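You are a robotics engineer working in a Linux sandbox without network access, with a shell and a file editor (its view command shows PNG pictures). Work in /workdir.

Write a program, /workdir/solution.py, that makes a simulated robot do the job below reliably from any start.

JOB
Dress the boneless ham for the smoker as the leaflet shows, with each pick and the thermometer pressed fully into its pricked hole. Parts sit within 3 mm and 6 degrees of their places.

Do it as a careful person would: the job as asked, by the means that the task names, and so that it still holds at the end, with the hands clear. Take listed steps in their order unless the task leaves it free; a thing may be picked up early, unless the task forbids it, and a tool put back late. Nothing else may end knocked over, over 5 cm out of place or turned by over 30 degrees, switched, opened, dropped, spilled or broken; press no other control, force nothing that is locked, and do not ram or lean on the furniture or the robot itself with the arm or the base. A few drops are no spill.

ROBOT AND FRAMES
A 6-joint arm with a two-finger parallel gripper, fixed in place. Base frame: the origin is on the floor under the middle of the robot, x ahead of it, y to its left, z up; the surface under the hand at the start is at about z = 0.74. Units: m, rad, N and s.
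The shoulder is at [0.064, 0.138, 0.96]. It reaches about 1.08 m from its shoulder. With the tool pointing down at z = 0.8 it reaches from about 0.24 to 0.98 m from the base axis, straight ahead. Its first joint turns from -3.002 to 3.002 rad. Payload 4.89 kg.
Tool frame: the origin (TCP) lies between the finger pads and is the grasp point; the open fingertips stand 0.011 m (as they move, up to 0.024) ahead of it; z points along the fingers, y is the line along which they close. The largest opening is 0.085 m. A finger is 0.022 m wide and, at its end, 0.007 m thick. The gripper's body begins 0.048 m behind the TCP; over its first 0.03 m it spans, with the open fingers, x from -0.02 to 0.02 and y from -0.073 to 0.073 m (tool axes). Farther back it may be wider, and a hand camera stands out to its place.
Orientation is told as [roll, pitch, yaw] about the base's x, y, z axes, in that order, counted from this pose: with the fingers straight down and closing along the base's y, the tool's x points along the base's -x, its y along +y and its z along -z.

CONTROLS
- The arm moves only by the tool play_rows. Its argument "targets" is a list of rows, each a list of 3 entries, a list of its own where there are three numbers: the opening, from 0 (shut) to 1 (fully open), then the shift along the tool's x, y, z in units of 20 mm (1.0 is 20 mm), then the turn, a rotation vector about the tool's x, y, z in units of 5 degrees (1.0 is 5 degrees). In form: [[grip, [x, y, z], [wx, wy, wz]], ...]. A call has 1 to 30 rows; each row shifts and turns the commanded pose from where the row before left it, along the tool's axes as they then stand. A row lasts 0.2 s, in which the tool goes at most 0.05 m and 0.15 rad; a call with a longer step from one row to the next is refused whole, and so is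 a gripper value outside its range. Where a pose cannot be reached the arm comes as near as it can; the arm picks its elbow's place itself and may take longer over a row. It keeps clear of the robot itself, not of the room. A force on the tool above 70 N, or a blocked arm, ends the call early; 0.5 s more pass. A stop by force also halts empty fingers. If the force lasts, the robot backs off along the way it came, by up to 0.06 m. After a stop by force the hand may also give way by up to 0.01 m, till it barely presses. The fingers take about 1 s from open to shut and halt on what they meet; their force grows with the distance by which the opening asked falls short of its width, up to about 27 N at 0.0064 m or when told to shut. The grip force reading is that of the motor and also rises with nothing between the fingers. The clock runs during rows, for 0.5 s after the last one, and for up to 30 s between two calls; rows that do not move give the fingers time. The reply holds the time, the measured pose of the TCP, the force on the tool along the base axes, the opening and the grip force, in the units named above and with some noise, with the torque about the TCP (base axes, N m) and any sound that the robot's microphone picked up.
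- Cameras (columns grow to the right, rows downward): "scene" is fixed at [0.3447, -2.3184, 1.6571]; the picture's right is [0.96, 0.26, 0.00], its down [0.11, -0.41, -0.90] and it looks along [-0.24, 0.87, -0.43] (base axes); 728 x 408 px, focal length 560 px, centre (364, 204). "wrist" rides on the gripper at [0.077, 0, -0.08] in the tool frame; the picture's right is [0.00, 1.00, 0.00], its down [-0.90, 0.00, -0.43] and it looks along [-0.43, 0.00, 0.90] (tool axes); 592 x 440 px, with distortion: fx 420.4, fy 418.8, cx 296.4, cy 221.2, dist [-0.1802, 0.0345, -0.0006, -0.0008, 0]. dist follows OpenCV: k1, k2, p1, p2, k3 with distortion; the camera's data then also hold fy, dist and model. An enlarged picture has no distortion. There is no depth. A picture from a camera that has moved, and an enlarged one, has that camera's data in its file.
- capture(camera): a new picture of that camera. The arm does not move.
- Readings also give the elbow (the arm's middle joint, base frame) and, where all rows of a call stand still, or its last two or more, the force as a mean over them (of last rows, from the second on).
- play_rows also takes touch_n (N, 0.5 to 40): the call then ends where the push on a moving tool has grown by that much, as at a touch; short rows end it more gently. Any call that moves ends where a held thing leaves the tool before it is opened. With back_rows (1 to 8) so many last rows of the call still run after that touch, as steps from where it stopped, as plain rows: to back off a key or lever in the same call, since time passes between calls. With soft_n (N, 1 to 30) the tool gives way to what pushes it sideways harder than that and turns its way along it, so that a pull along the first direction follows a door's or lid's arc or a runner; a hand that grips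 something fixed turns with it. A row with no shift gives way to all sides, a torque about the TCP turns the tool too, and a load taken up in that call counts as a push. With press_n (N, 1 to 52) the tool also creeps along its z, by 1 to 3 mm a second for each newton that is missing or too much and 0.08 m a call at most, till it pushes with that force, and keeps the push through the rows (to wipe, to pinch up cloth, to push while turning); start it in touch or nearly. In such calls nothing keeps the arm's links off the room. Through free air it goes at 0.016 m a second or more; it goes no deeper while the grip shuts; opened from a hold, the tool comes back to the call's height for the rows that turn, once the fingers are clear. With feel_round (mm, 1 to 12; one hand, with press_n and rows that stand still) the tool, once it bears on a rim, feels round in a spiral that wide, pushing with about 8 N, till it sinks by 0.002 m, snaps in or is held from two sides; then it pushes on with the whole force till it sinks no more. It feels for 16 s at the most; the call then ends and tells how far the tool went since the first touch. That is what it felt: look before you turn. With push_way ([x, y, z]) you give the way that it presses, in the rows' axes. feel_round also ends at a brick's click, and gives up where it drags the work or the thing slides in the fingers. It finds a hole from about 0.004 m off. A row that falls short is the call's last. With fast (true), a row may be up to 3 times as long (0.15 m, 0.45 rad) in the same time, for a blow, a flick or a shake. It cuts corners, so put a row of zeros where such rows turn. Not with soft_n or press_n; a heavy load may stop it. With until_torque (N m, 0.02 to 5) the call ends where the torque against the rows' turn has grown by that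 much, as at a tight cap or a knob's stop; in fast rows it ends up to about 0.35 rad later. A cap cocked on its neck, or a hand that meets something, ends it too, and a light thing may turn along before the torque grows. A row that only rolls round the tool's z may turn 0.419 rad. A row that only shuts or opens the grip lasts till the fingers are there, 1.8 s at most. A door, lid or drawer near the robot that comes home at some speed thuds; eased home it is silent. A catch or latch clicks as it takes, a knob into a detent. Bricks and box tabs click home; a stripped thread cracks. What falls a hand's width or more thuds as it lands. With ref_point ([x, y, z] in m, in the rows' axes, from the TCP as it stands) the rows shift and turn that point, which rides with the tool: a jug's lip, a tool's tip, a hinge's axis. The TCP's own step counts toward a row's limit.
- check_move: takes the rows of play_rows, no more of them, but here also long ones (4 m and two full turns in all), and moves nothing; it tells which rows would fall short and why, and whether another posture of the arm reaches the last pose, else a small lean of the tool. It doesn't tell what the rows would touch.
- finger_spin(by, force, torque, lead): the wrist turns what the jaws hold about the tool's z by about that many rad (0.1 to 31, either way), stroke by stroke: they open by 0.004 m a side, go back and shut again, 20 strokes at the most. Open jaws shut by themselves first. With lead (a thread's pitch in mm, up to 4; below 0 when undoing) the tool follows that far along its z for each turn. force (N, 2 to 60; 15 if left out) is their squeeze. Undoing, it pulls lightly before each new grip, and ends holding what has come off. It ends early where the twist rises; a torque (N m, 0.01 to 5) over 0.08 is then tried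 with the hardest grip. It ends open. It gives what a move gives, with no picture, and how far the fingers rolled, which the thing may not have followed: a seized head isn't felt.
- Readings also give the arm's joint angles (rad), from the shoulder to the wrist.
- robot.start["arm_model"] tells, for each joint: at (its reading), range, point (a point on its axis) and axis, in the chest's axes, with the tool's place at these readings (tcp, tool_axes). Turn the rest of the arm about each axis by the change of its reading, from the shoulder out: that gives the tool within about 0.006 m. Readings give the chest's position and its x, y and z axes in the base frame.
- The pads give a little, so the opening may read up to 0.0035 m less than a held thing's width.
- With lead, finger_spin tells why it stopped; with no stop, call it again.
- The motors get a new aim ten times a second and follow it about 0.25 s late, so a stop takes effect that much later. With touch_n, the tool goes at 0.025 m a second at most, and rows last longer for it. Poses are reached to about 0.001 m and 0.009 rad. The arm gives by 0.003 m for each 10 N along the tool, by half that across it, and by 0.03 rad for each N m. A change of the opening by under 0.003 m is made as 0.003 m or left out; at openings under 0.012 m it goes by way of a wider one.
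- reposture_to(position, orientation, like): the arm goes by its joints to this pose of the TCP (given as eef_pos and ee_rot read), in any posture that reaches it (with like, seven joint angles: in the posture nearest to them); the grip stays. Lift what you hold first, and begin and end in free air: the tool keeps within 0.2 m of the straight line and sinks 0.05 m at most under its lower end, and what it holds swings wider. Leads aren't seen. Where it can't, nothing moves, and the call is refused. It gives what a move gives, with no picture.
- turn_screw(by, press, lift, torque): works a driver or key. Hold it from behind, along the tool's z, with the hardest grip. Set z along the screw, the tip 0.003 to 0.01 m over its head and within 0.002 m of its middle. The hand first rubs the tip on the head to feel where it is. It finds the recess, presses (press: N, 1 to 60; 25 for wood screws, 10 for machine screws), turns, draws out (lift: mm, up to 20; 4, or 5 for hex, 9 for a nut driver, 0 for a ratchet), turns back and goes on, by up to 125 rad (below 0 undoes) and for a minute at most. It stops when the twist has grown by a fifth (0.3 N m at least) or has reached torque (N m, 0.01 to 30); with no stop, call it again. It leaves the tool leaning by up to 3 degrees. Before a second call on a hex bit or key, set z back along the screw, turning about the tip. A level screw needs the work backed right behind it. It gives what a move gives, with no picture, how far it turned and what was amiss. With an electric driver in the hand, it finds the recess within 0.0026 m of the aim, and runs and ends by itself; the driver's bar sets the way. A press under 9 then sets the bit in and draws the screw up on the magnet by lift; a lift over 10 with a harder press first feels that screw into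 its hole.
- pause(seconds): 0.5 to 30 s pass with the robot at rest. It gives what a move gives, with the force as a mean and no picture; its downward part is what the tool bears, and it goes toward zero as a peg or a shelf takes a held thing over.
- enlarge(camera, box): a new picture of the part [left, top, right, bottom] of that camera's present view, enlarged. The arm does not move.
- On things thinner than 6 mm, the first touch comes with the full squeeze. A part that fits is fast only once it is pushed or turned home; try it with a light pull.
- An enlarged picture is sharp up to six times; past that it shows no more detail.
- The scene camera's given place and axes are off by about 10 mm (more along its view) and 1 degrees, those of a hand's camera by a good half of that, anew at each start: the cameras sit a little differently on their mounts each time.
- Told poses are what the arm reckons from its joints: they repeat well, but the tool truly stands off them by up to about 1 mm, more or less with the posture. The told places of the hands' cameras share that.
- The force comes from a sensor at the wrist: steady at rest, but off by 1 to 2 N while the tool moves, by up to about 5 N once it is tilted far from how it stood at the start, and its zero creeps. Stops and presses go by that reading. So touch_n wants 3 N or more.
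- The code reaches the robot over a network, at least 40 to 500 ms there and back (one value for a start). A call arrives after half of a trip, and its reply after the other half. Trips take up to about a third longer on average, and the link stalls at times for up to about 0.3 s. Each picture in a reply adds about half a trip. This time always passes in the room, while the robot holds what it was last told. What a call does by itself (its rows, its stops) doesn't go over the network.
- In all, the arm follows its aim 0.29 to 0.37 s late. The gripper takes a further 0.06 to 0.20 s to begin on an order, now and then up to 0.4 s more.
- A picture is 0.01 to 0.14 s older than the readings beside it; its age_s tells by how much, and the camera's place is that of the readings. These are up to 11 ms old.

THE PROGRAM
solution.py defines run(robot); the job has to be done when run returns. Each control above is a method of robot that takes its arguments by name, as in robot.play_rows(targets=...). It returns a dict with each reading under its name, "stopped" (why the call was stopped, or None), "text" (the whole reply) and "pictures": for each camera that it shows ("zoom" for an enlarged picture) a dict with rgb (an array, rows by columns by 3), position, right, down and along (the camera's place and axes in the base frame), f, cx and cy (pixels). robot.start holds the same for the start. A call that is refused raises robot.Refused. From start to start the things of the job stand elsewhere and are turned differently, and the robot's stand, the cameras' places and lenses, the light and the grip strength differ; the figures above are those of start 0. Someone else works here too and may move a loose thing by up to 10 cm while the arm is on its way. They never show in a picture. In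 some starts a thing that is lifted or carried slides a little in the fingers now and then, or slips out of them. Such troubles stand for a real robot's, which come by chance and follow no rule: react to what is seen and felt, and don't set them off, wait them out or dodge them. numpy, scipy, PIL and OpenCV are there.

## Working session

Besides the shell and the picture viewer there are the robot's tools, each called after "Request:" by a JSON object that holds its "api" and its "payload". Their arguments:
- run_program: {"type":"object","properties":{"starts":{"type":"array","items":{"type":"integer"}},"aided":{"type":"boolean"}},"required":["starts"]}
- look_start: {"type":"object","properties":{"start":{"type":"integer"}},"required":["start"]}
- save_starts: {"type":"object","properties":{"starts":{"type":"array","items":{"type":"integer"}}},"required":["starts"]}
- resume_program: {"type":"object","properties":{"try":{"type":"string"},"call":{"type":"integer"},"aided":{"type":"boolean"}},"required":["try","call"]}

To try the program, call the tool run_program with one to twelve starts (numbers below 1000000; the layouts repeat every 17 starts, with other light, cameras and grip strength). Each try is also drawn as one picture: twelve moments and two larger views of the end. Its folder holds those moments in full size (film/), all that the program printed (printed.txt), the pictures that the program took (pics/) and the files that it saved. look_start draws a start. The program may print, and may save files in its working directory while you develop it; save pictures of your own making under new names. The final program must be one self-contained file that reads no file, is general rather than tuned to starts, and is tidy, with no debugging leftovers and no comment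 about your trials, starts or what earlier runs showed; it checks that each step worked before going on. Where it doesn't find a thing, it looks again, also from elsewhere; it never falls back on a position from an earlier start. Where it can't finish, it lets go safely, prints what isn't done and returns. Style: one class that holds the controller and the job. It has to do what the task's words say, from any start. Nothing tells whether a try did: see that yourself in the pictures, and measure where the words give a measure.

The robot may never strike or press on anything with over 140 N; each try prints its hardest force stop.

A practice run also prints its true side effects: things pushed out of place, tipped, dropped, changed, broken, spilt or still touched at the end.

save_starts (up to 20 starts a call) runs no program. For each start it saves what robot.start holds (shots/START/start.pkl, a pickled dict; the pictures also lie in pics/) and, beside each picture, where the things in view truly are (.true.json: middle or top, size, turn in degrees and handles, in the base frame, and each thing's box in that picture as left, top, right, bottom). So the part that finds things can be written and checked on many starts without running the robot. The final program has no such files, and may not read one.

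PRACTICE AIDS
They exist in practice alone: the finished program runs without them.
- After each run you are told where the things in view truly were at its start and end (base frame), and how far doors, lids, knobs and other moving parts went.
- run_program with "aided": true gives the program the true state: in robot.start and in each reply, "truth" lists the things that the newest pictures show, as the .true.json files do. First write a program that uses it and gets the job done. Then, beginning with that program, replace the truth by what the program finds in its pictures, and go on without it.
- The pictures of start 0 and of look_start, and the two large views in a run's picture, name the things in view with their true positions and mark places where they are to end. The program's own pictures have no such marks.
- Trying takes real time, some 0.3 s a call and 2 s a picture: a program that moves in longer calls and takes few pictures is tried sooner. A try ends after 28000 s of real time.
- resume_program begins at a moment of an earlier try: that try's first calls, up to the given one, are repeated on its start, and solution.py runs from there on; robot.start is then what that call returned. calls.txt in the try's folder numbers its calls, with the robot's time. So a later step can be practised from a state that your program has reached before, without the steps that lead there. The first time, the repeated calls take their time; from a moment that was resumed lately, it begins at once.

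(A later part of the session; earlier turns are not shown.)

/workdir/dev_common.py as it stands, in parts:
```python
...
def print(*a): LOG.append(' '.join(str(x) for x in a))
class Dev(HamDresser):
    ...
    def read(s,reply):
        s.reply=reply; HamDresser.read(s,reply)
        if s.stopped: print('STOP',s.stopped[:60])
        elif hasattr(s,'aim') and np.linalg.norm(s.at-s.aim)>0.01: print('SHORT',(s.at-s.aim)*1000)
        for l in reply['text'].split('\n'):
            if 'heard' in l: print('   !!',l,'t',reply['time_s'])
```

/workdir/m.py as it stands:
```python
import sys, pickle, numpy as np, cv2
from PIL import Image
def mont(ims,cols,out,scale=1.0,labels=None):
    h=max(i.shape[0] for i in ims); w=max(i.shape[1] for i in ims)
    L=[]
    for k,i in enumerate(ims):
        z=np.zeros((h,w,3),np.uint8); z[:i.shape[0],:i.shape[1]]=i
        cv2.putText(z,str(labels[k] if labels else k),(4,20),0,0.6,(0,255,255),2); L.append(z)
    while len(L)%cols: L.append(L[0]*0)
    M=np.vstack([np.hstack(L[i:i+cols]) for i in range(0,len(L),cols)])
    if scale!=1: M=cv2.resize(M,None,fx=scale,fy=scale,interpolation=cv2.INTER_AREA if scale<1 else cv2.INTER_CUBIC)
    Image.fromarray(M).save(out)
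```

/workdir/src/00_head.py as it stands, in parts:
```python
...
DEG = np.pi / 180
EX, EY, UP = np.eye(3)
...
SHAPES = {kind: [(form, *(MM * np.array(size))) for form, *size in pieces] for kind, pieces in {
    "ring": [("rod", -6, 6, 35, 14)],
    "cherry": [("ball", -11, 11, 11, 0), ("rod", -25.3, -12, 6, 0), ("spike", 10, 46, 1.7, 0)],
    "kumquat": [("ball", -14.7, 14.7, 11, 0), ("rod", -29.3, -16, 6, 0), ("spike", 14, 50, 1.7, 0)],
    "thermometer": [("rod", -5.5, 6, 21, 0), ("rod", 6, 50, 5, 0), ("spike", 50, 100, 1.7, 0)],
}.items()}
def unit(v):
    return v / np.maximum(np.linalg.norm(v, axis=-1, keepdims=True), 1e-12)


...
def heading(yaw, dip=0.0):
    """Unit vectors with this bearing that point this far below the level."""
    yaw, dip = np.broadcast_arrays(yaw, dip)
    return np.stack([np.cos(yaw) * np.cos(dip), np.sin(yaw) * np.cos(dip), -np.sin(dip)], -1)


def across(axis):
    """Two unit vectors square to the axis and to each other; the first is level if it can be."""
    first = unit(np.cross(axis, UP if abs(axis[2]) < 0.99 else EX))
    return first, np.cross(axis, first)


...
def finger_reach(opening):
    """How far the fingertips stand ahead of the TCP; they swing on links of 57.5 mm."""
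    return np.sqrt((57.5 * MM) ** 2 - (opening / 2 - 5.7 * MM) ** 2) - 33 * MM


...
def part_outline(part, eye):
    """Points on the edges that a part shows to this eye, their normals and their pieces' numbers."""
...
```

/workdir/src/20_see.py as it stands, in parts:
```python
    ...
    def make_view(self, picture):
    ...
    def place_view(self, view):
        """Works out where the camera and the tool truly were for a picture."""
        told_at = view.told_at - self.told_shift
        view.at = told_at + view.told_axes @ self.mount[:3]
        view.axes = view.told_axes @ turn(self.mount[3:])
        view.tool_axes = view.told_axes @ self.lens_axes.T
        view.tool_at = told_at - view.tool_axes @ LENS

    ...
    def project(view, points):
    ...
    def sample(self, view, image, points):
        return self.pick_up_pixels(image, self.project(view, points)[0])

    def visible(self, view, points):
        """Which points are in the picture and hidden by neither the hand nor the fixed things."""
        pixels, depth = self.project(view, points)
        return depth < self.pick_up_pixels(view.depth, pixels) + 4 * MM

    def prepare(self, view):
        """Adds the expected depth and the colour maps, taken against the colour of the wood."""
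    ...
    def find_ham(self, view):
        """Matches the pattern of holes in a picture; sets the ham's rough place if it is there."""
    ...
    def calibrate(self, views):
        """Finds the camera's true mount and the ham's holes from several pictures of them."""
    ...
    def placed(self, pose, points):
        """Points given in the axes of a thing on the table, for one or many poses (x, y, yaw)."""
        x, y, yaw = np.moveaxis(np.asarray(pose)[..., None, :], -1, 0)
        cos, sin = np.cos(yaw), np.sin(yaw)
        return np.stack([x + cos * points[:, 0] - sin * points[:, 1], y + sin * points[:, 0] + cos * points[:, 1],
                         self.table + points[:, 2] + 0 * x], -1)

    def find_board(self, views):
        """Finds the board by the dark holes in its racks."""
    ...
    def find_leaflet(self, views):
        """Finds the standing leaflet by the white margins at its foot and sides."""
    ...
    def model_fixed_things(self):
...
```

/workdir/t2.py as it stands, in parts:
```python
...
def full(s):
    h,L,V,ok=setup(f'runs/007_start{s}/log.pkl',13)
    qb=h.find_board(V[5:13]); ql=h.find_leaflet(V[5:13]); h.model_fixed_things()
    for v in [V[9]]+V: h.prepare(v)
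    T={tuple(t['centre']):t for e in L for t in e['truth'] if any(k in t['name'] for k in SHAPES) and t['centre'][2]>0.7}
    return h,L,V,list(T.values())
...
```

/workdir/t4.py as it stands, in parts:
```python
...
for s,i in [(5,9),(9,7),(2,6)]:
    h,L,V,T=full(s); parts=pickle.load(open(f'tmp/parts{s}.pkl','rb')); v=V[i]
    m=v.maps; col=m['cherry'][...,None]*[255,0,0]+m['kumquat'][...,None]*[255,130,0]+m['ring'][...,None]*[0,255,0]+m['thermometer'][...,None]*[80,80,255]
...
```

Request:
{"api": "run_program", "payload": {"starts": [1,4,5,12,15,16], "aided": true}}

```text
start 1: the program ran to its end; ended at 96 s after 73 calls; force stops 0; side effects: none; picture: runs/011_start1/film.png
truly, at the start (base frame, m): pineapple ring middle [0.329, 0.531, 0.758], turned 140.0 degrees; pineapple ring middle [0.226, 0.583, 0.758], turned -82.0 degrees; pineapple ring middle [0.184, 0.468, 0.758], turned 103.0 degrees; cherry pick middle [0.5, 0.046, 0.752], turned -144.0 degrees; cherry pick middle [0.506, 0.117, 0.764], turned 35.0 degrees; cherry pick middle [0.652, 0.199, 0.792], turned -45.0 degrees; cherry pick middle [0.733, 0.275, 0.764], turned -120.0 degrees; kumquat pick middle [0.656, 0.058, 0.762], turned 111.0 degrees; kumquat pick middle [0.593, 0.004, 0.762], turned -177.0 degrees; kumquat pick middle [0.714, 0.028, 0.764], turned -179.0 degrees; kumquat pick middle [0.769, 0.122, 0.764], turned -61.0 degrees; meat thermometer middle [0.834, 0.006, 0.751], turned -82.0 degrees; boneless ham middle [0.5, 0.323, 0.797], turned -45.0 degrees; carving board middle [0.493, 0.316, 0.773], turned -45.0 degrees
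truly, at the end (base frame, m): pineapple ring middle [0.414, 0.619, 0.756], turned 66.0 degrees; pineapple ring middle [0.329, 0.531, 0.758], turned 140.0 degrees; pineapple ring middle [0.226, 0.583, 0.758], turned -82.0 degrees; pineapple ring middle [0.184, 0.468, 0.758], turned 103.0 degrees; cherry pick middle [0.559, 0.323, 0.843], turned -45.0 degrees; cherry pick middle [0.733, 0.275, 0.764], turned -120.0 degrees; kumquat pick middle [0.656, 0.058, 0.762], turned 111.0 degrees; meat thermometer middle [0.834, 0.006, 0.751], turned -82.0 degrees; boneless ham middle [0.5, 0.323, 0.797], turned -45.0 degrees; carving board middle [0.493, 0.316, 0.773], turned -45.0 degrees; ham garnish leaflet middle [0.724, 0.52, 0.873], turned -53.0 degrees

start 4: the program ran to its end; ended at 116 s after 84 calls; force stops 0; side effects: none; picture: runs/011_start4/film.png
truly, at the start (base frame, m): pineapple ring middle [0.32, 0.641, 0.758], turned -106.0 degrees; pineapple ring middle [0.213, 0.706, 0.758], turned -157.0 degrees; pineapple ring middle [0.179, 0.521, 0.758], turned 160.0 degrees; pineapple ring middle [0.113, 0.659, 0.758], turned -60.0 degrees; cherry pick middle [0.501, 0.109, 0.764], turned -160.0 degrees; cherry pick middle [0.432, 0.193, 0.764], turned 5.0 degrees; cherry pick middle [0.546, 0.305, 0.792], turned -45.0 degrees; cherry pick middle [0.66, 0.268, 0.764], turned -25.0 degrees; kumquat pick middle [0.598, 0.229, 0.762], turned -42.0 degrees; kumquat pick middle [0.592, 0.127, 0.764], turned -27.0 degrees; kumquat pick middle [0.409, 0.157, 0.752], turned -123.0 degrees; kumquat pick middle [0.702, 0.372, 0.752], turned 33.0 degrees; meat thermometer middle [0.659, 0.132, 0.758], turned -168.0 degrees; boneless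 ham middle [0.394, 0.429, 0.797], turned -45.0 degrees; carving board middle [0.387, 0.422, 0.773], turned -45.0 degrees; ham garnish leaflet middle [0.591, 0.636, 0.873], turned -41.0 degrees
truly, at the end (base frame, m): pineapple ring middle [0.32, 0.641, 0.758], turned -106.0 degrees; pineapple ring middle [0.213, 0.706, 0.758], turned -157.0 degrees; pineapple ring middle [0.179, 0.521, 0.758], turned 160.0 degrees; pineapple ring middle [0.113, 0.659, 0.758], turned -60.0 degrees; cherry pick middle [0.501, 0.108, 0.764], turned -160.0 degrees; cherry pick middle [0.432, 0.193, 0.764], turned 5.0 degrees; cherry pick middle [0.453, 0.429, 0.843], turned -45.0 degrees; cherry pick middle [0.66, 0.268, 0.764], turned -25.0 degrees; kumquat pick middle [0.598, 0.229, 0.762], turned -42.0 degrees; kumquat pick middle [0.592, 0.127, 0.764], turned -27.0 degrees; kumquat pick middle [0.409, 0.157, 0.752], turned -123.0 degrees; kumquat pick middle [0.702, 0.372, 0.752], turned 33.0 degrees; meat thermometer middle [0.66, 0.129, 0.757], turned -100.0 degrees; boneless ham middle [0.394, 0.429, 0.797], turned -45.0 degrees; carving board middle [0.387, 0.422, 0.773], turned -45.0 degrees; ham garnish leaflet middle [0.591, 0.636, 0.873], turned -41.0 degrees

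start 5: the program ran to its end; ended at 108 s after 87 calls; force stops 0; side effects: none; picture: runs/011_start5/film.png
truly, at the start (base frame, m): pineapple ring middle [0.284, 0.68, 0.758], turned -45.0 degrees; pineapple ring middle [0.154, 0.804, 0.757], turned 175.0 degrees; pineapple ring middle [0.173, 0.554, 0.758], turned -147.0 degrees; pineapple ring middle [0.125, 0.646, 0.758], turned -121.0 degrees; cherry pick middle [0.461, 0.291, 0.792], turned -45.0 degrees; cherry pick middle [0.455, 0.169, 0.752], turned 99.0 degrees; cherry pick middle [0.568, 0.206, 0.764], turned -64.0 degrees; cherry pick middle [0.669, 0.326, 0.764], turned -61.0 degrees; kumquat pick middle [0.534, 0.149, 0.762], turned 14.0 degrees; kumquat pick middle [0.351, 0.254, 0.752], turned 66.0 degrees; kumquat pick middle [0.67, 0.191, 0.75], turned -119.0 degrees; kumquat pick middle [0.62, 0.435, 0.762], turned 29.0 degrees; meat thermometer middle [0.474, 0.246, 0.758], turned 51.0 degrees; boneless ham middle [0.394, 0.5, 0.797], turned -45.0 degrees; carving board middle [0.387, 0.493, 0.773], turned -45.0 degrees; ham garnish leaflet middle [0.624, 0.652, 0.873], turned -45.0 degrees
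truly, at the end (base frame, m): pineapple ring middle [0.284, 0.68, 0.758], turned -45.0 degrees; pineapple ring middle [0.154, 0.804, 0.757], turned 175.0 degrees; pineapple ring middle [0.173, 0.554, 0.758], turned -147.0 degrees; pineapple ring middle [0.125, 0.646, 0.758], turned -121.0 degrees; cherry pick middle [0.452, 0.5, 0.843], turned -45.0 degrees; cherry pick middle [0.455, 0.169, 0.752], turned 99.0 degrees; cherry pick middle [0.568, 0.206, 0.764], turned -64.0 degrees; cherry pick middle [0.669, 0.326, 0.764], turned -61.0 degrees; kumquat pick middle [0.534, 0.149, 0.762], turned 14.0 degrees; kumquat pick middle [0.351, 0.254, 0.752], turned 66.0 degrees; kumquat pick middle [0.67, 0.192, 0.75], turned -117.0 degrees; kumquat pick middle [0.62, 0.435, 0.762], turned 29.0 degrees; meat thermometer middle [0.476, 0.244, 0.757], turned -16.0 degrees; boneless ham middle [0.394, 0.5, 0.797], turned -45.0 degrees; carving board middle [0.387, 0.493, 0.773], turned -45.0 degrees; ham garnish leaflet middle [0.624, 0.652, 0.873], turned -45.0 degrees

start 12: the program ran to its end; ended at 108 s after 89 calls; force stops 0; side effects: none; picture: runs/011_start12/film.png
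truly, at the start (base frame, m): pineapple ring middle [0.286, 0.635, 0.758], turned -28.0 degrees; pineapple ring middle [0.164, 0.718, 0.758], turned -174.0 degrees; pineapple ring middle [0.154, 0.464, 0.758], turned 91.0 degrees; pineapple ring middle [0.085, 0.639, 0.758], turned 140.0 degrees; cherry pick middle [0.643, 0.089, 0.752], turned -57.0 degrees; cherry pick middle [0.503, 0.263, 0.792], turned -45.0 degrees; cherry pick middle [0.695, 0.123, 0.752], turned 133.0 degrees; cherry pick middle [0.697, 0.318, 0.764], turned -33.0 degrees; kumquat pick middle [0.46, 0.117, 0.752], turned 70.0 degrees; kumquat pick middle [0.472, 0.138, 0.764], turned 78.0 degrees; kumquat pick middle [0.404, 0.157, 0.752], turned -161.0 degrees; kumquat pick middle [0.618, 0.392, 0.764], turned 20.0 degrees; meat thermometer middle [0.556, 0.109, 0.757], turned -158.0 degrees; boneless ham middle [0.394, 0.429, 0.797], turned -45.0 degrees; carving board middle [0.387, 0.422, 0.773], turned -45.0 degrees; ham garnish leaflet middle [0.56, 0.675, 0.873], turned -38.0 degrees
truly, at the end (base frame, m): pineapple ring middle [0.286, 0.635, 0.758], turned -28.0 degrees; pineapple ring middle [0.164, 0.718, 0.758], turned -174.0 degrees; pineapple ring middle [0.154, 0.464, 0.758], turned 91.0 degrees; pineapple ring middle [0.085, 0.639, 0.758], turned 140.0 degrees; cherry pick middle [0.643, 0.089, 0.752], turned -57.0 degrees; cherry pick middle [0.453, 0.429, 0.843], turned -46.0 degrees; cherry pick middle [0.695, 0.123, 0.752], turned 133.0 degrees; cherry pick middle [0.697, 0.318, 0.764], turned -33.0 degrees; kumquat pick middle [0.46, 0.117, 0.752], turned 70.0 degrees; kumquat pick middle [0.472, 0.138, 0.764], turned 78.0 degrees; kumquat pick middle [0.404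, 0.157, 0.752], turned -161.0 degrees; kumquat pick middle [0.618, 0.392, 0.764], turned 20.0 degrees; meat thermometer middle [0.556, 0.109, 0.757], turned -158.0 degrees; boneless ham middle [0.394, 0.429, 0.797], turned -45.0 degrees; carving board middle [0.387, 0.422, 0.773], turned -45.0 degrees; ham garnish leaflet middle [0.56, 0.675, 0.873], turned -38.0 degrees

start 15: the program ran to its end; ended at 129 s after 91 calls; force stops 0; side effects: none; picture: runs/011_start15/film.png
truly, at the start (base frame, m): pineapple ring middle [0.342, 0.585, 0.758], turned 145.0 degrees; pineapple ring middle [0.193, 0.675, 0.758], turned -74.0 degrees; pineapple ring middle [0.238, 0.493, 0.758], turned -45.0 degrees; pineapple ring middle [0.085, 0.537, 0.758], turned 138.0 degrees; cherry pick middle [0.445, 0.174, 0.764], turned 55.0 degrees; cherry pick middle [0.539, 0.228, 0.792], turned -45.0 degrees; cherry pick middle [0.46, 0.068, 0.752], turned -49.0 degrees; cherry pick middle [0.61, 0.407, 0.764], turned -92.0 degrees; kumquat pick middle [0.616, 0.11, 0.762], turned 96.0 degrees; kumquat pick middle [0.424, 0.136, 0.752], turned -68.0 degrees; kumquat pick middle [0.498, 0.073, 0.752], turned -172.0 degrees; kumquat pick middle [0.75, 0.218, 0.764], turned -136.0 degrees; meat thermometer middle [0.723, 0.03, 0.751], turned -80.0 degrees; boneless ham middle [0.429, 0.394, 0.797], turned -45.0 degrees; carving board middle [0.422, 0.387, 0.773], turned -45.0 degrees
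truly, at the end (base frame, m): pineapple ring middle [0.342, 0.585, 0.758], turned 145.0 degrees; pineapple ring middle [0.193, 0.675, 0.758], turned -74.0 degrees; pineapple ring middle [0.238, 0.493, 0.758], turned -45.0 degrees; pineapple ring middle [0.085, 0.537, 0.758], turned 138.0 degrees; cherry pick middle [0.445, 0.174, 0.764], turned 55.0 degrees; cherry pick middle [0.488, 0.394, 0.842], turned -24.0 degrees; cherry pick middle [0.46, 0.068, 0.752], turned -49.0 degrees; cherry pick middle [0.61, 0.407, 0.764], turned -92.0 degrees; kumquat pick middle [0.616, 0.11, 0.762], turned 96.0 degrees; kumquat pick middle [0.424, 0.136, 0.752], turned -68.0 degrees; kumquat pick middle [0.498, 0.073, 0.752], turned -172.0 degrees; kumquat pick middle [0.75, 0.218, 0.764], turned -136.0 degrees; meat thermometer middle [0.723, 0.03, 0.751], turned -80.0 degrees; boneless ham middle [0.429, 0.394, 0.797], turned -45.0 degrees; carving board middle [0.422, 0.387, 0.773], turned -45.0 degrees; ham garnish leaflet middle [0.64, 0.594, 0.873], turned -45.0 degrees

start 16: the program ran to its end; ended at 111 s after 97 calls; force stops 0; side effects: none; picture: runs/011_start16/film.png
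truly, at the start (base frame, m): pineapple ring middle [0.461, 0.645, 0.758], turned -45.0 degrees; pineapple ring middle [0.43, 0.779, 0.758], turned -53.0 degrees; pineapple ring middle [0.315, 0.51, 0.758], turned 41.0 degrees; pineapple ring middle [0.226, 0.647, 0.758], turned -76.0 degrees; cherry pick middle [0.63, 0.162, 0.752], turned 38.0 degrees; cherry pick middle [0.689, 0.138, 0.764], turned 84.0 degrees; cherry pick middle [0.723, 0.341, 0.792], turned -45.0 degrees; cherry pick middle [0.84, 0.261, 0.764], turned 37.0 degrees; kumquat pick middle [0.759, 0.152, 0.762], turned 71.0 degrees; kumquat pick middle [0.828, 0.185, 0.762], turned -96.0 degrees; kumquat pick middle [0.542, 0.252, 0.752], turned -24.0 degrees; kumquat pick middle [0.728, 0.5, 0.764], turned -2.0 degrees; meat thermometer middle [0.595, 0.23, 0.758], turned 69.0 degrees; boneless ham middle [0.571, 0.465, 0.797], turned -45.0 degrees; carving board middle [0.564, 0.457, 0.773], turned -45.0 degrees
truly, at the end (base frame, m): pineapple ring middle [0.461, 0.645, 0.758], turned -45.0 degrees; pineapple ring middle [0.43, 0.779, 0.758], turned -53.0 degrees; pineapple ring middle [0.315, 0.51, 0.758], turned 41.0 degrees; pineapple ring middle [0.226, 0.647, 0.758], turned -76.0 degrees; cherry pick middle [0.63, 0.162, 0.752], turned 38.0 degrees; cherry pick middle [0.689, 0.138, 0.764], turned 84.0 degrees; cherry pick middle [0.629, 0.465, 0.842], turned -46.0 degrees; cherry pick middle [0.84, 0.261, 0.764], turned 37.0 degrees; kumquat pick middle [0.759, 0.152, 0.762], turned 71.0 degrees; kumquat pick middle [0.828, 0.185, 0.762], turned -96.0 degrees; kumquat pick middle [0.542, 0.251, 0.752], turned -24.0 degrees; kumquat pick middle [0.728, 0.5, 0.764], turned -2.0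 degrees; meat thermometer middle [0.592, 0.231, 0.757], turned 137.0 degrees; boneless ham middle [0.571, 0.465, 0.797], turned -45.0 degrees; carving board middle [0.564, 0.458, 0.773], turned -45.0 degrees; ham garnish leaflet middle [0.816, 0.622, 0.873], turned -43.0 degrees
```

```bash
cd /workdir; for s in 1 4 5 12 15 16; do echo == $s; cut -c1-330 runs/011_start$s/log.txt; done
```

```text
== 1
FMAX 0
shut err [-0.4 -1.1 -0.1] F [ 0.5 -0.2  0.1] w 11.7 ff 5.3
in err [-0.4 -0.4 -0.1] F [ 0.2 -0.1  0.1] w 11.2 ff 5.4
released z [0.843] holes z 0.8420330170951693
regrip err [-0.3 -0.1  0.2] F [ 0.5 -0.4  1.2] w 11.2 ff 11.1
pull 35.0:1.0 32.9:0.2 31.6:-0.4 29.9:-0.8 29.1:-0.3 26.8:-0.6 [0.852]
end z [0.843]
== 4
FMAX 7
shut err [-0.  -0.6 -0.1] F [-0.3  0.1  1. ] w 11.5 ff 4.9
in err [-0.7 -0.2 -0.3] F [ 0.1 -0.1  1. ] w 11.5 ff 4.7
released z [0.843] holes z 0.843139079138206
-5.1:1.0 -4.2:0.6 -3.0:0.5 -2.0:0.5 -1.7:2.3 -1.6:5.0 -1.6:7.2
pressed z [0.843]
regrip err [-0.6  0.3 -0.3] F [-0.2  0.   0.6] w 11.3 ff 12.8
pull 34.3:-0.1 33.1:-0.3 31.5:-0.4 30.5:-0.1 28.3:0.0 27.2:0.3 [0.852]
end z [0.843]
== 5
FMAX 11
shut err [-0.3  0.   0.2] F [0.  0.1 0.5] w 11.2 ff 5.9
in err [-0.   0.4 -0.6] F [-0.4  0.4 -0.1] w 11.2 ff 6.1
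released z [0.843] holes z 0.8426012268777228
-4.5:0.2 -3.6:0.5 -2.7:-0.2 -1.8:0.4 -1.3:1.6 -1.0:3.2 -1.0:5.0 -0.9:7.2 -0.9:9.0 -0.8:11.9
pressed z [0.843]
regrip err [-0.4  0.   0.3] F [-0.2 -0.2  0.2] w 11.2 ff 8.7
pull 34.7:0.3 33.5:-0.4 31.6:-0.3 30.5:0.0 28.6:0.2 27.6:0.2 [0.851]
end z [0.843]
== 12
FMAX 15
shut err [ 0.   0.5 -0.1] F [ 0.1 -0.5 -0.3] w 10.5 ff 16.6
in err [-0.4  0.1 -0.2] F [ 0.4 -0.1  0. ] w 10.5 ff 16.6
released z [0.843] holes z 0.8421029008897701
   !! heard: snap t 88.5
-4.5:0.4 -3.4:0.2 -2.6:-0.1 -1.3:-0.1 -0.9:1.7 -0.9:2.4 -0.8:4.9 -0.8:6.9 -0.7:9.3 -0.4:11.8 0.3:12.2 0.3:14.3
pressed z [0.842]
regrip err [-0.  -0.2 -0.2] F [0.4 0.1 0.4] w 10.5 ff 15.5
   !! heard: pop t 100.9
pull 36.2:-2.4 36.2:-8.6 36.2:-11.8 30.4:-0.4 28.8:-0.1 27.5:-0.4 [0.851]
end z [0.843]
== 15
FMAX 19
shut err [-0.   0.2  0. ] F [ 0.1 -0.1  0.1] w 11.2 ff 9.7
in err [-0.  -0.8  0.2] F [ 0.6 -0.1 -0.3] w 11.2 ff 9.2
released z [0.843] holes z 0.842730076250139
   !! heard: snap t 101.8
-5.4:-0.1 -4.4:0.0 -3.3:0.4 -2.4:0.3 -1.4:0.2 -1.2:2.7 -1.2:5.1 -1.1:7.7 -1.0:9.1 -0.9:11.7 0.1:11.2 0.1:13.7 0.1:16.1 0.1:18.3
pressed z [0.842]
regrip err [-0.1 -0.2  0.7] F [-0.2 -0.3  0.3] w 11.2 ff 9.0
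STOP stopped in row 1: the held thing left the tool; the commande
pull 35.3:-2.7 35.3:-5.5 33.4:-6.2 32.4:-6.0 30.6:-6.4 27.2:-0.1 [0.842]
end z [0.842]
== 16
FMAX 28
SHORT [-295.4  191.6   -0.4]
SHORT [-189.9  120.9   -1.9]
SHORT [-139.7   87.5   -0.1]
SHORT [-137.    85.2   -1.4]
shut err [-0.6  0.1  0.8] F [ 0.2 -0.3  0.6] w 11.2 ff 8.8
in err [ 0.2 -0.1 -0.2] F [0.1 0.1 0. ] w 11.2 ff 8.8
released z [0.843] holes z 0.8423939421193799
   !! heard: snap t 85.1
SHORT [ 0.2  0.7 10.8]
SHORT [ 0.2  0.7 11.8]
SHORT [ 0.3  0.7 12.8]
SHORT [ 0.4  0.8 13.7]
-5.1:0.1 -3.9:0.0 -2.8:0.2 -1.7:-0.4 -1.1:0.5 -1.0:2.6 -1.0:4.4 -0.9:6.7 -0.9:8.2 -0.7:10.0 -0.6:11.6 0.2:12.0 0.2:14.7 0.2:16.5 0.2:18.2 0.2:20.3 0.2:22.3 0.2:24.0 0.2:26.0 0.3:28.1
pressed z [0.842]
regrip err [ 0.4 -0.2  0.2] F [ 2.  -1.6  0.1] w 10.8 ff 4.6
STOP stopped in row 1: the held thing left the tool; the commande
pull 35.8:-1.8 35.5:-4.5 34.3:-4.8 32.9:-5.1 31.3:-5.7 26.9:1.5 [0.842]
end z [0.842]
```

```bash
cd /workdir
cat > t5.py <<'E'
import sys; from solution import *
import builtins; print=builtins.print
from m import mont
def load(run,nc=9):
    L=pickle.load(open(f'runs/{run}/log.pkl','rb')); S=pickle.load(open('shots/1/start.pkl','rb'))
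    h=Dev(Record(start=S)); V=[]
    for e in L:
        h.at,h.axes,h.opening=e['p'],e['R'],e.get('w') or 0.0; V.append(h.make_view(e['pic']))
    h.find_ham(V[0]); h.calibrate(V[:nc]); [h.place_view(v) for v in V]; h.find_board(V[5:nc]); h.find_leaflet(V[5:nc]); h.model_fixed_things(); h.prepare(V[5])
    return h,L,V
def draw(h,view,parts,box,scale=3):
    im=cv2.resize(view.rgb.astype(np.uint8),None,fx=scale,fy=scale,interpolation=cv2.INTER_CUBIC)
    for p,col in zip(parts,[(0,255,255),(255,0,255)]*9):
        P,_,_=part_outline(p,view.at)
        for u in (h.project(view,P)[0]+0.5)*scale: cv2.circle(im,(int(u[0]),int(u[1])),1,col,-1)
        u=(h.project(view,p.at+p.axis*SHAPES[p.kind][-1][2])[0]+0.5)*scale; cv2.circle(im,(int(u[0]),int(u[1])),3,col,1)
    x0,y0,x1,y1=[int(b*scale) for b in box]
    return im[max(y0,0):y1,max(x0,0):x1]
if __name__=='__main__':
    h,L,V=load('008_start11'); ims=[]
    print(h.mount*1000)
    for i,kind in [(14,'cherry'),(18,'cherry'),(24,'kumquat'),(28,'kumquat')]:
        v=V[i]; t=[t for t in L[i]['truth'] if kind in t['name'] and np.linalg.norm(t['centre']-v.tool_at)<0.05][0]
        ax=heading(np.arctan2(v.tool_axes[1,0],v.tool_axes[0,0]),(90-t['tilt'])*DEG)
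        p=Record(kind=kind,at=t['centre']-ax*0.01,axis=ax); print((p.at-v.tool_at)@v.tool_axes*1000,(v.at-v.tool_at)@v.tool_axes*1000,(v.tool_at-L[i]['p'])*1000)
        ims.append(draw(h,v,[p],(220,100,380,400),2.6))
    mont(ims,4,'tmp/a.png')
E
export OMP_NUM_THREADS=1; python t5.py
```

```text
[  0.1   5.3  -7.1  10.9  -5.2 -12.8]
[-0.3  0.  16.4] [ 75.2   0.1 -88.7] [-0.   0.2  0.2]
[ 1.1  0.2 16.4] [ 75.2   0.1 -88.7] [0.2 0.1 0.3]
[ 3.2 -0.4 16.1] [ 75.2   0.1 -88.7] [ 0.2 -0.1  0.1]
[ 4.1  0.5 16.3] [ 75.2   0.1 -88.7] [0.  0.1 0.3]
```

View /workdir/tmp/a.png

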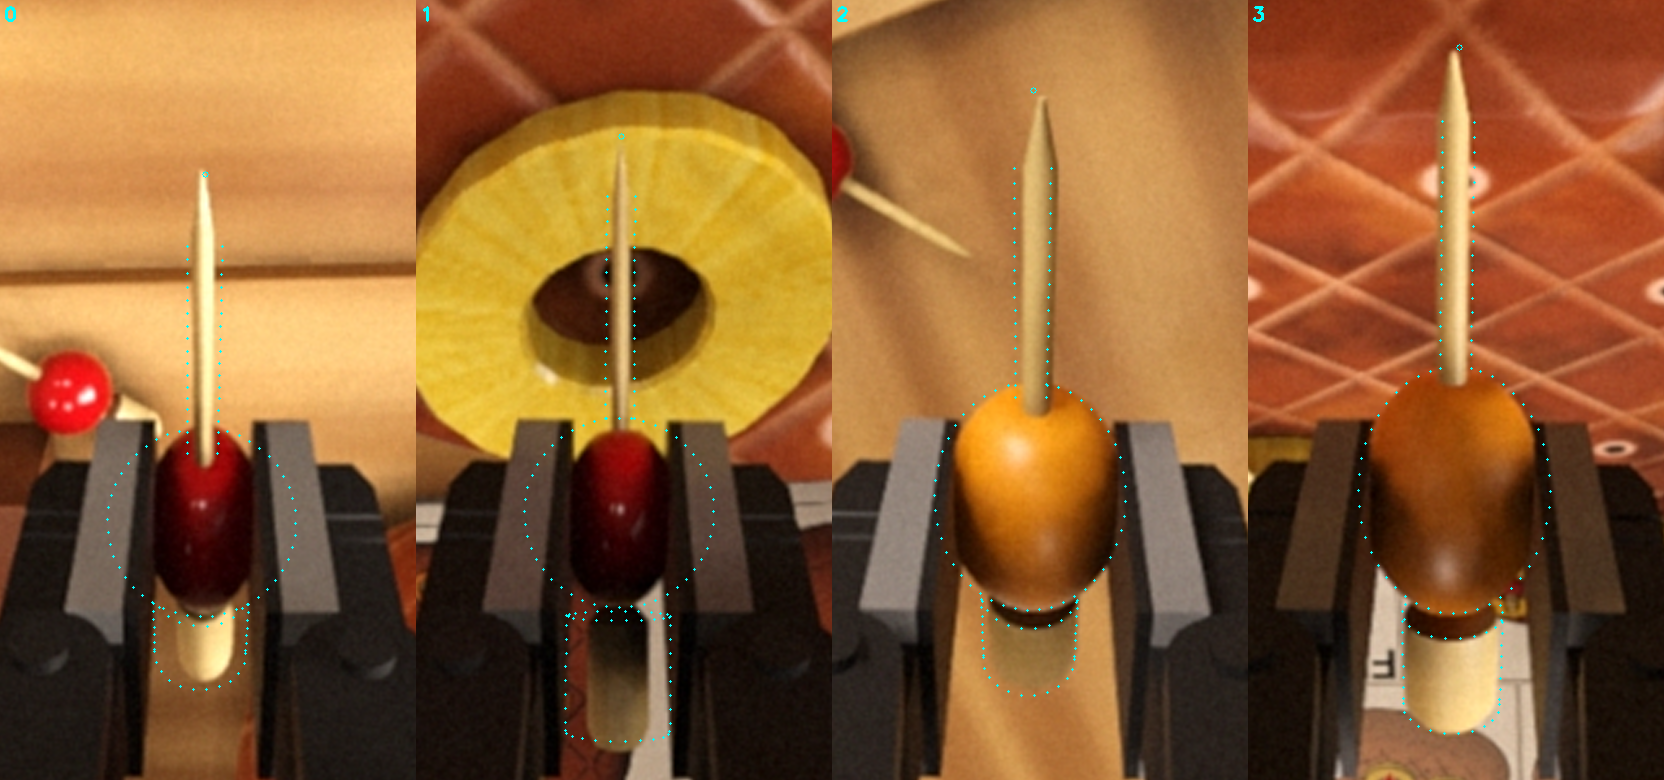

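```bash
cd /workdir
python - <<'E'
import pickle,numpy as np
for r in ['007_start4','007_start5','011_start16','010_start4','007_start9','007_start11']:
    L=pickle.load(open(f'runs/{r}/log.pkl','rb'))
    print(r,[(i,[round(x*1000) for x in t['centre'][:2]],t['tilt']) for i,e in enumerate(L) for t in e['truth'] if 'thermo' in t['name']])
E
```

```text
007_start4 [(0, [659, 132], 85), (1, [659, 132], 85), (2, [659, 132], 85), (3, [659, 132], 85), (4, [659, 132], 85), (5, [659, 132], 85), (6, [659, 132], 85), (7, [659, 132], 85), (8, [659, 132], 85), (9, [659, 132], 85), (10, [659, 132], 85), (11, [659, 132], 85), (12, [659, 132], 85), (13, [659, 132], 85), (14, [659, 132], 85), (15, [659, 132], 85), (16, [659, 132], 85), (17, [659, 132], 85), (18, [659, 132], 85)]
007_start5 [(0, [474, 246], 85), (1, [474, 246], 85), (2, [474, 246], 85), (3, [474, 246], 85), (4, [474, 246], 85), (5, [474, 246], 85), (6, [474, 246], 85), (7, [474, 246], 85), (8, [474, 246], 85), (9, [474, 246], 85), (10, [474, 246], 85), (11, [474, 246], 85), (12, [474, 246], 85), (13, [474, 246], 85), (14, [474, 246], 85), (15, [474, 246], 85), (16, [474, 246], 85), (17, [474, 246], 85), (18, [474, 246], 85)]
011_start16 [(0, [595, 230], 85), (1, [595, 230], 85), (2, [595, 230], 85), (3, [595, 230], 85), (4, [595, 230], 85), (5, [595, 230], 85), (6, [595, 230], 85), (7, [595, 230], 85), (8, [595, 230], 85), (9, [595, 230], 85), (10, [592, 231], 86), (11, [592, 231], 86), (12, [592, 231], 86)]
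010_start4 [(0, [659, 132], 85), (1, [659, 132], 85), (2, [659, 132], 85), (3, [659, 132], 85), (4, [659, 132], 85), (5, [659, 132], 85), (6, [659, 132], 85), (7, [659, 132], 85), (8, [659, 132], 85), (9, [659, 132], 85), (10, [659, 132], 85), (11, [659, 132], 85), (12, [660, 129], 86), (13, [659, 129], 86), (14, [659, 129], 86), (15, [659, 129], 86), (16, [659, 129], 86)]
007_start9 [(0, [799, -17], 78), (1, [799, -17], 78), (2, [799, -17], 78), (3, [799, -17], 78), (4, [799, -17], 78), (5, [799, -17], 78), (6, [799, -17], 78), (7, [799, -17], 78), (8, [799, -17], 78), (9, [799, -17], 78), (10, [799, -17], 78), (11, [799, -17], 78), (12, [799, -17], 78), (13, [799, -17], 78), (14, [799, -17], 78), (15, [799, -17], 78), (16, [799, -17], 78), (17, [799, -17], 78), (18, [799, -17], 78)]
007_start11 [(0, [579, 9], 86), (1, [579, 9], 86), (2, [579, 9], 86), (3, [579, 9], 86), (4, [579, 9], 86), (5, [579, 9], 86), (6, [579, 9], 86), (7, [579, 9], 86), (8, [579, 9], 86), (9, [579, 9], 86), (10, [579, 9], 86), (11, [579, 9], 86), (12, [579, 9], 86), (13, [579, 9], 86), (14, [579, 9], 86), (15, [579, 9], 86), (16, [579, 9], 86), (17, [579, 9], 86), (18, [579, 9], 86)]
```

```bash
cd /workdir; cat > t6.py <<'E'
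from t5 import *
import matplotlib; matplotlib.use('Agg'); import matplotlib.pyplot as plt
fig,ax=plt.subplots(2,5,figsize=(20,8.5)); ax=ax.ravel()
for n,s in enumerate([1,2,4,5,8,9,10,11,13,14]):
    h,L,V=load(f'007_start{s}',13); h.wood=None; h.prepare(V[9]); [h.prepare(v) for v in V]
    T=list({tuple(t['centre']):t for e in L for t in e['truth']}.values())
    P=pickle.load(open(f'tmp/parts{s}.pkl','rb'))
    def tint(v,pts):
        pts=pts[h.visible(v,pts)]
        l=np.log(h.sample(v,cv2.GaussianBlur(v.rgb,(0,0),0.8),pts)+5) if len(pts) else np.zeros((0,3)); return l[:,1:]-l[:,:1]-h.wood
    D={k:[] for k in ['wood','ham','rack','ringtop','ringside','kumquat','cherry']}
    rng=np.random.default_rng(0)
    for v in V[5:]:
        D['wood'].append(tint(v,h.placed(h.board,np.c_[rng.uniform(-.5,.5,150),rng.choice([-.24,-.2,.16,.13],150),np.zeros(150)])))
        D['ham'].append(tint(v,h.placed(h.board,np.c_[rng.uniform(-.11,.11,100),rng.uniform(-.08,.1,100),np.full(100,.102)])))
        D['rack'].append(tint(v,h.placed(h.board,np.c_[rng.uniform(.185,.27,60),rng.uniform(-.1,.1,60),np.full(60,.052)])))
        for t in T:
            c=np.array(t['centre']); a=rng.uniform(0,7,20)
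            if 'ring' in t['name'] and t['tilt']==0:
                D['ringtop'].append(tint(v,c+UP*0.006+heading(a)*0.025))
                d=heading(a); d=d[(d@unit(v.at-c))>0.35]; D['ringside'].append(tint(v,c+d*0.035))
            for k in ('kumquat','cherry'):
                if k in t['name']:
                    p=min([p for p in P if p.kind==k],key=lambda p:np.linalg.norm(p.at-c))
                    if np.linalg.norm(p.at+p.axis*.01-c)<0.004:
                        e1,e2=across(unit(v.at-p.at)); D[k].append(tint(v,p.at+unit(v.at-p.at)*0.008+(np.cos(a)[:,None]*e1+np.sin(a)[:,None]*e2)*np.sqrt(rng.uniform(0,1,20))[:,None]*0.008))
    for (k,d),col in zip(D.items(),['gray','brown','k','g','c','orange','r']):
        d=np.vstack(d); ax[n].plot(d[:,0],d[:,1],'.',ms=2,color=col)
    ax[n].set_xlim(-1.3,0.5); ax[n].set_ylim(-2.2,0.9); ax[n].grid(); ax[n].set_title(f'{s} {h.wood.round(2).tolist()}')
plt.tight_layout(); plt.savefig('tmp/a.png',dpi=90)
E
export OMP_NUM_THREADS=1; python t6.py 2>&1 | tail -3
```

```text
    import matplotlib; matplotlib.use('Agg'); import matplotlib.pyplot as plt
    ^^^^^^^^^^^^^^^^^
ModuleNotFoundError: No module named 'matplotlib'
```

View /workdir/tmp/a.png

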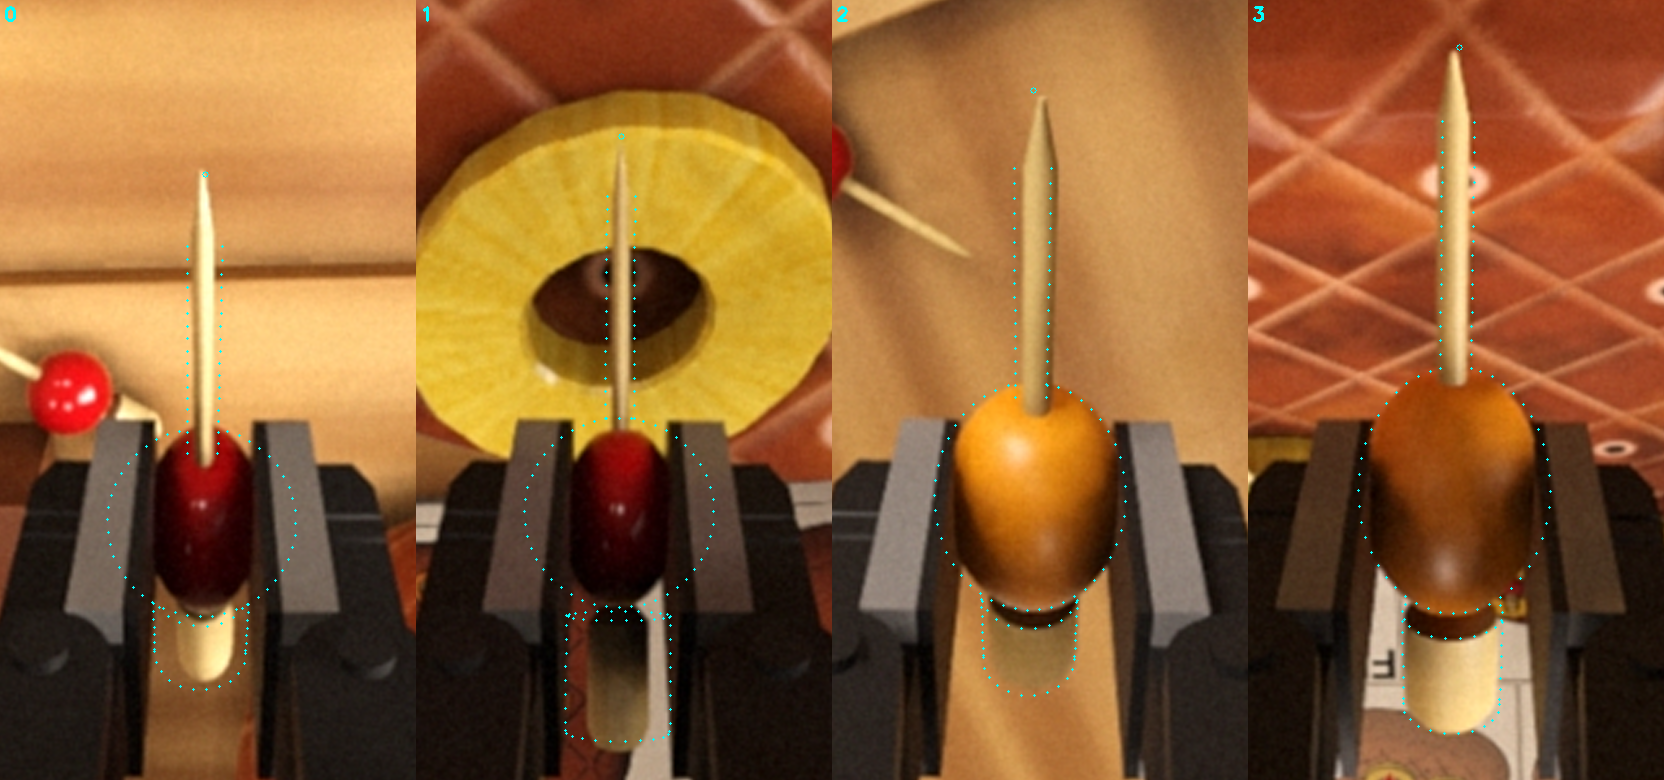

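```bash
cd /workdir; python - <<'E'
s=open('t6.py').read()
s=s.replace("import matplotlib; matplotlib.use('Agg'); import matplotlib.pyplot as plt\nfig,ax=plt.subplots(2,5,figsize=(20,8.5)); ax=ax.ravel()","ims=[]")
s=s[:s.index("    for (k,d),col")]+'''    im=np.full((380,340,3),255,np.uint8); X=lambda g:int((g+1.2)*200); Y=lambda b:int((0.8-b)*125)
    for g in (-1,-.75,-.5,-.25,0,.25): cv2.line(im,(X(g),0),(X(g),380),(150,150,255) if g==0 else (220,220,220))
    for b in (-2,-1.5,-1,-.5,0,.5): cv2.line(im,(0,Y(b)),(340,Y(b)),(150,150,255) if b==0 else (220,220,220))
    for (k,d),col in zip(D.items(),[(140,140,140),(140,70,30),(0,0,0),(0,160,0),(0,170,255),(255,140,0),(255,0,90)]):
        for g,b in np.vstack(d): cv2.circle(im,(X(g),Y(b)),1,col,-1)
    ims.append(im)
mont(ims,5,'tmp/a.png',1,[1,2,4,5,8,9,10,11,13,14])
'''
open('t6.py','w').write(s)
E
export OMP_NUM_THREADS=1; python t6.py 2>&1 | tail -3
```

```text
(no output)
```

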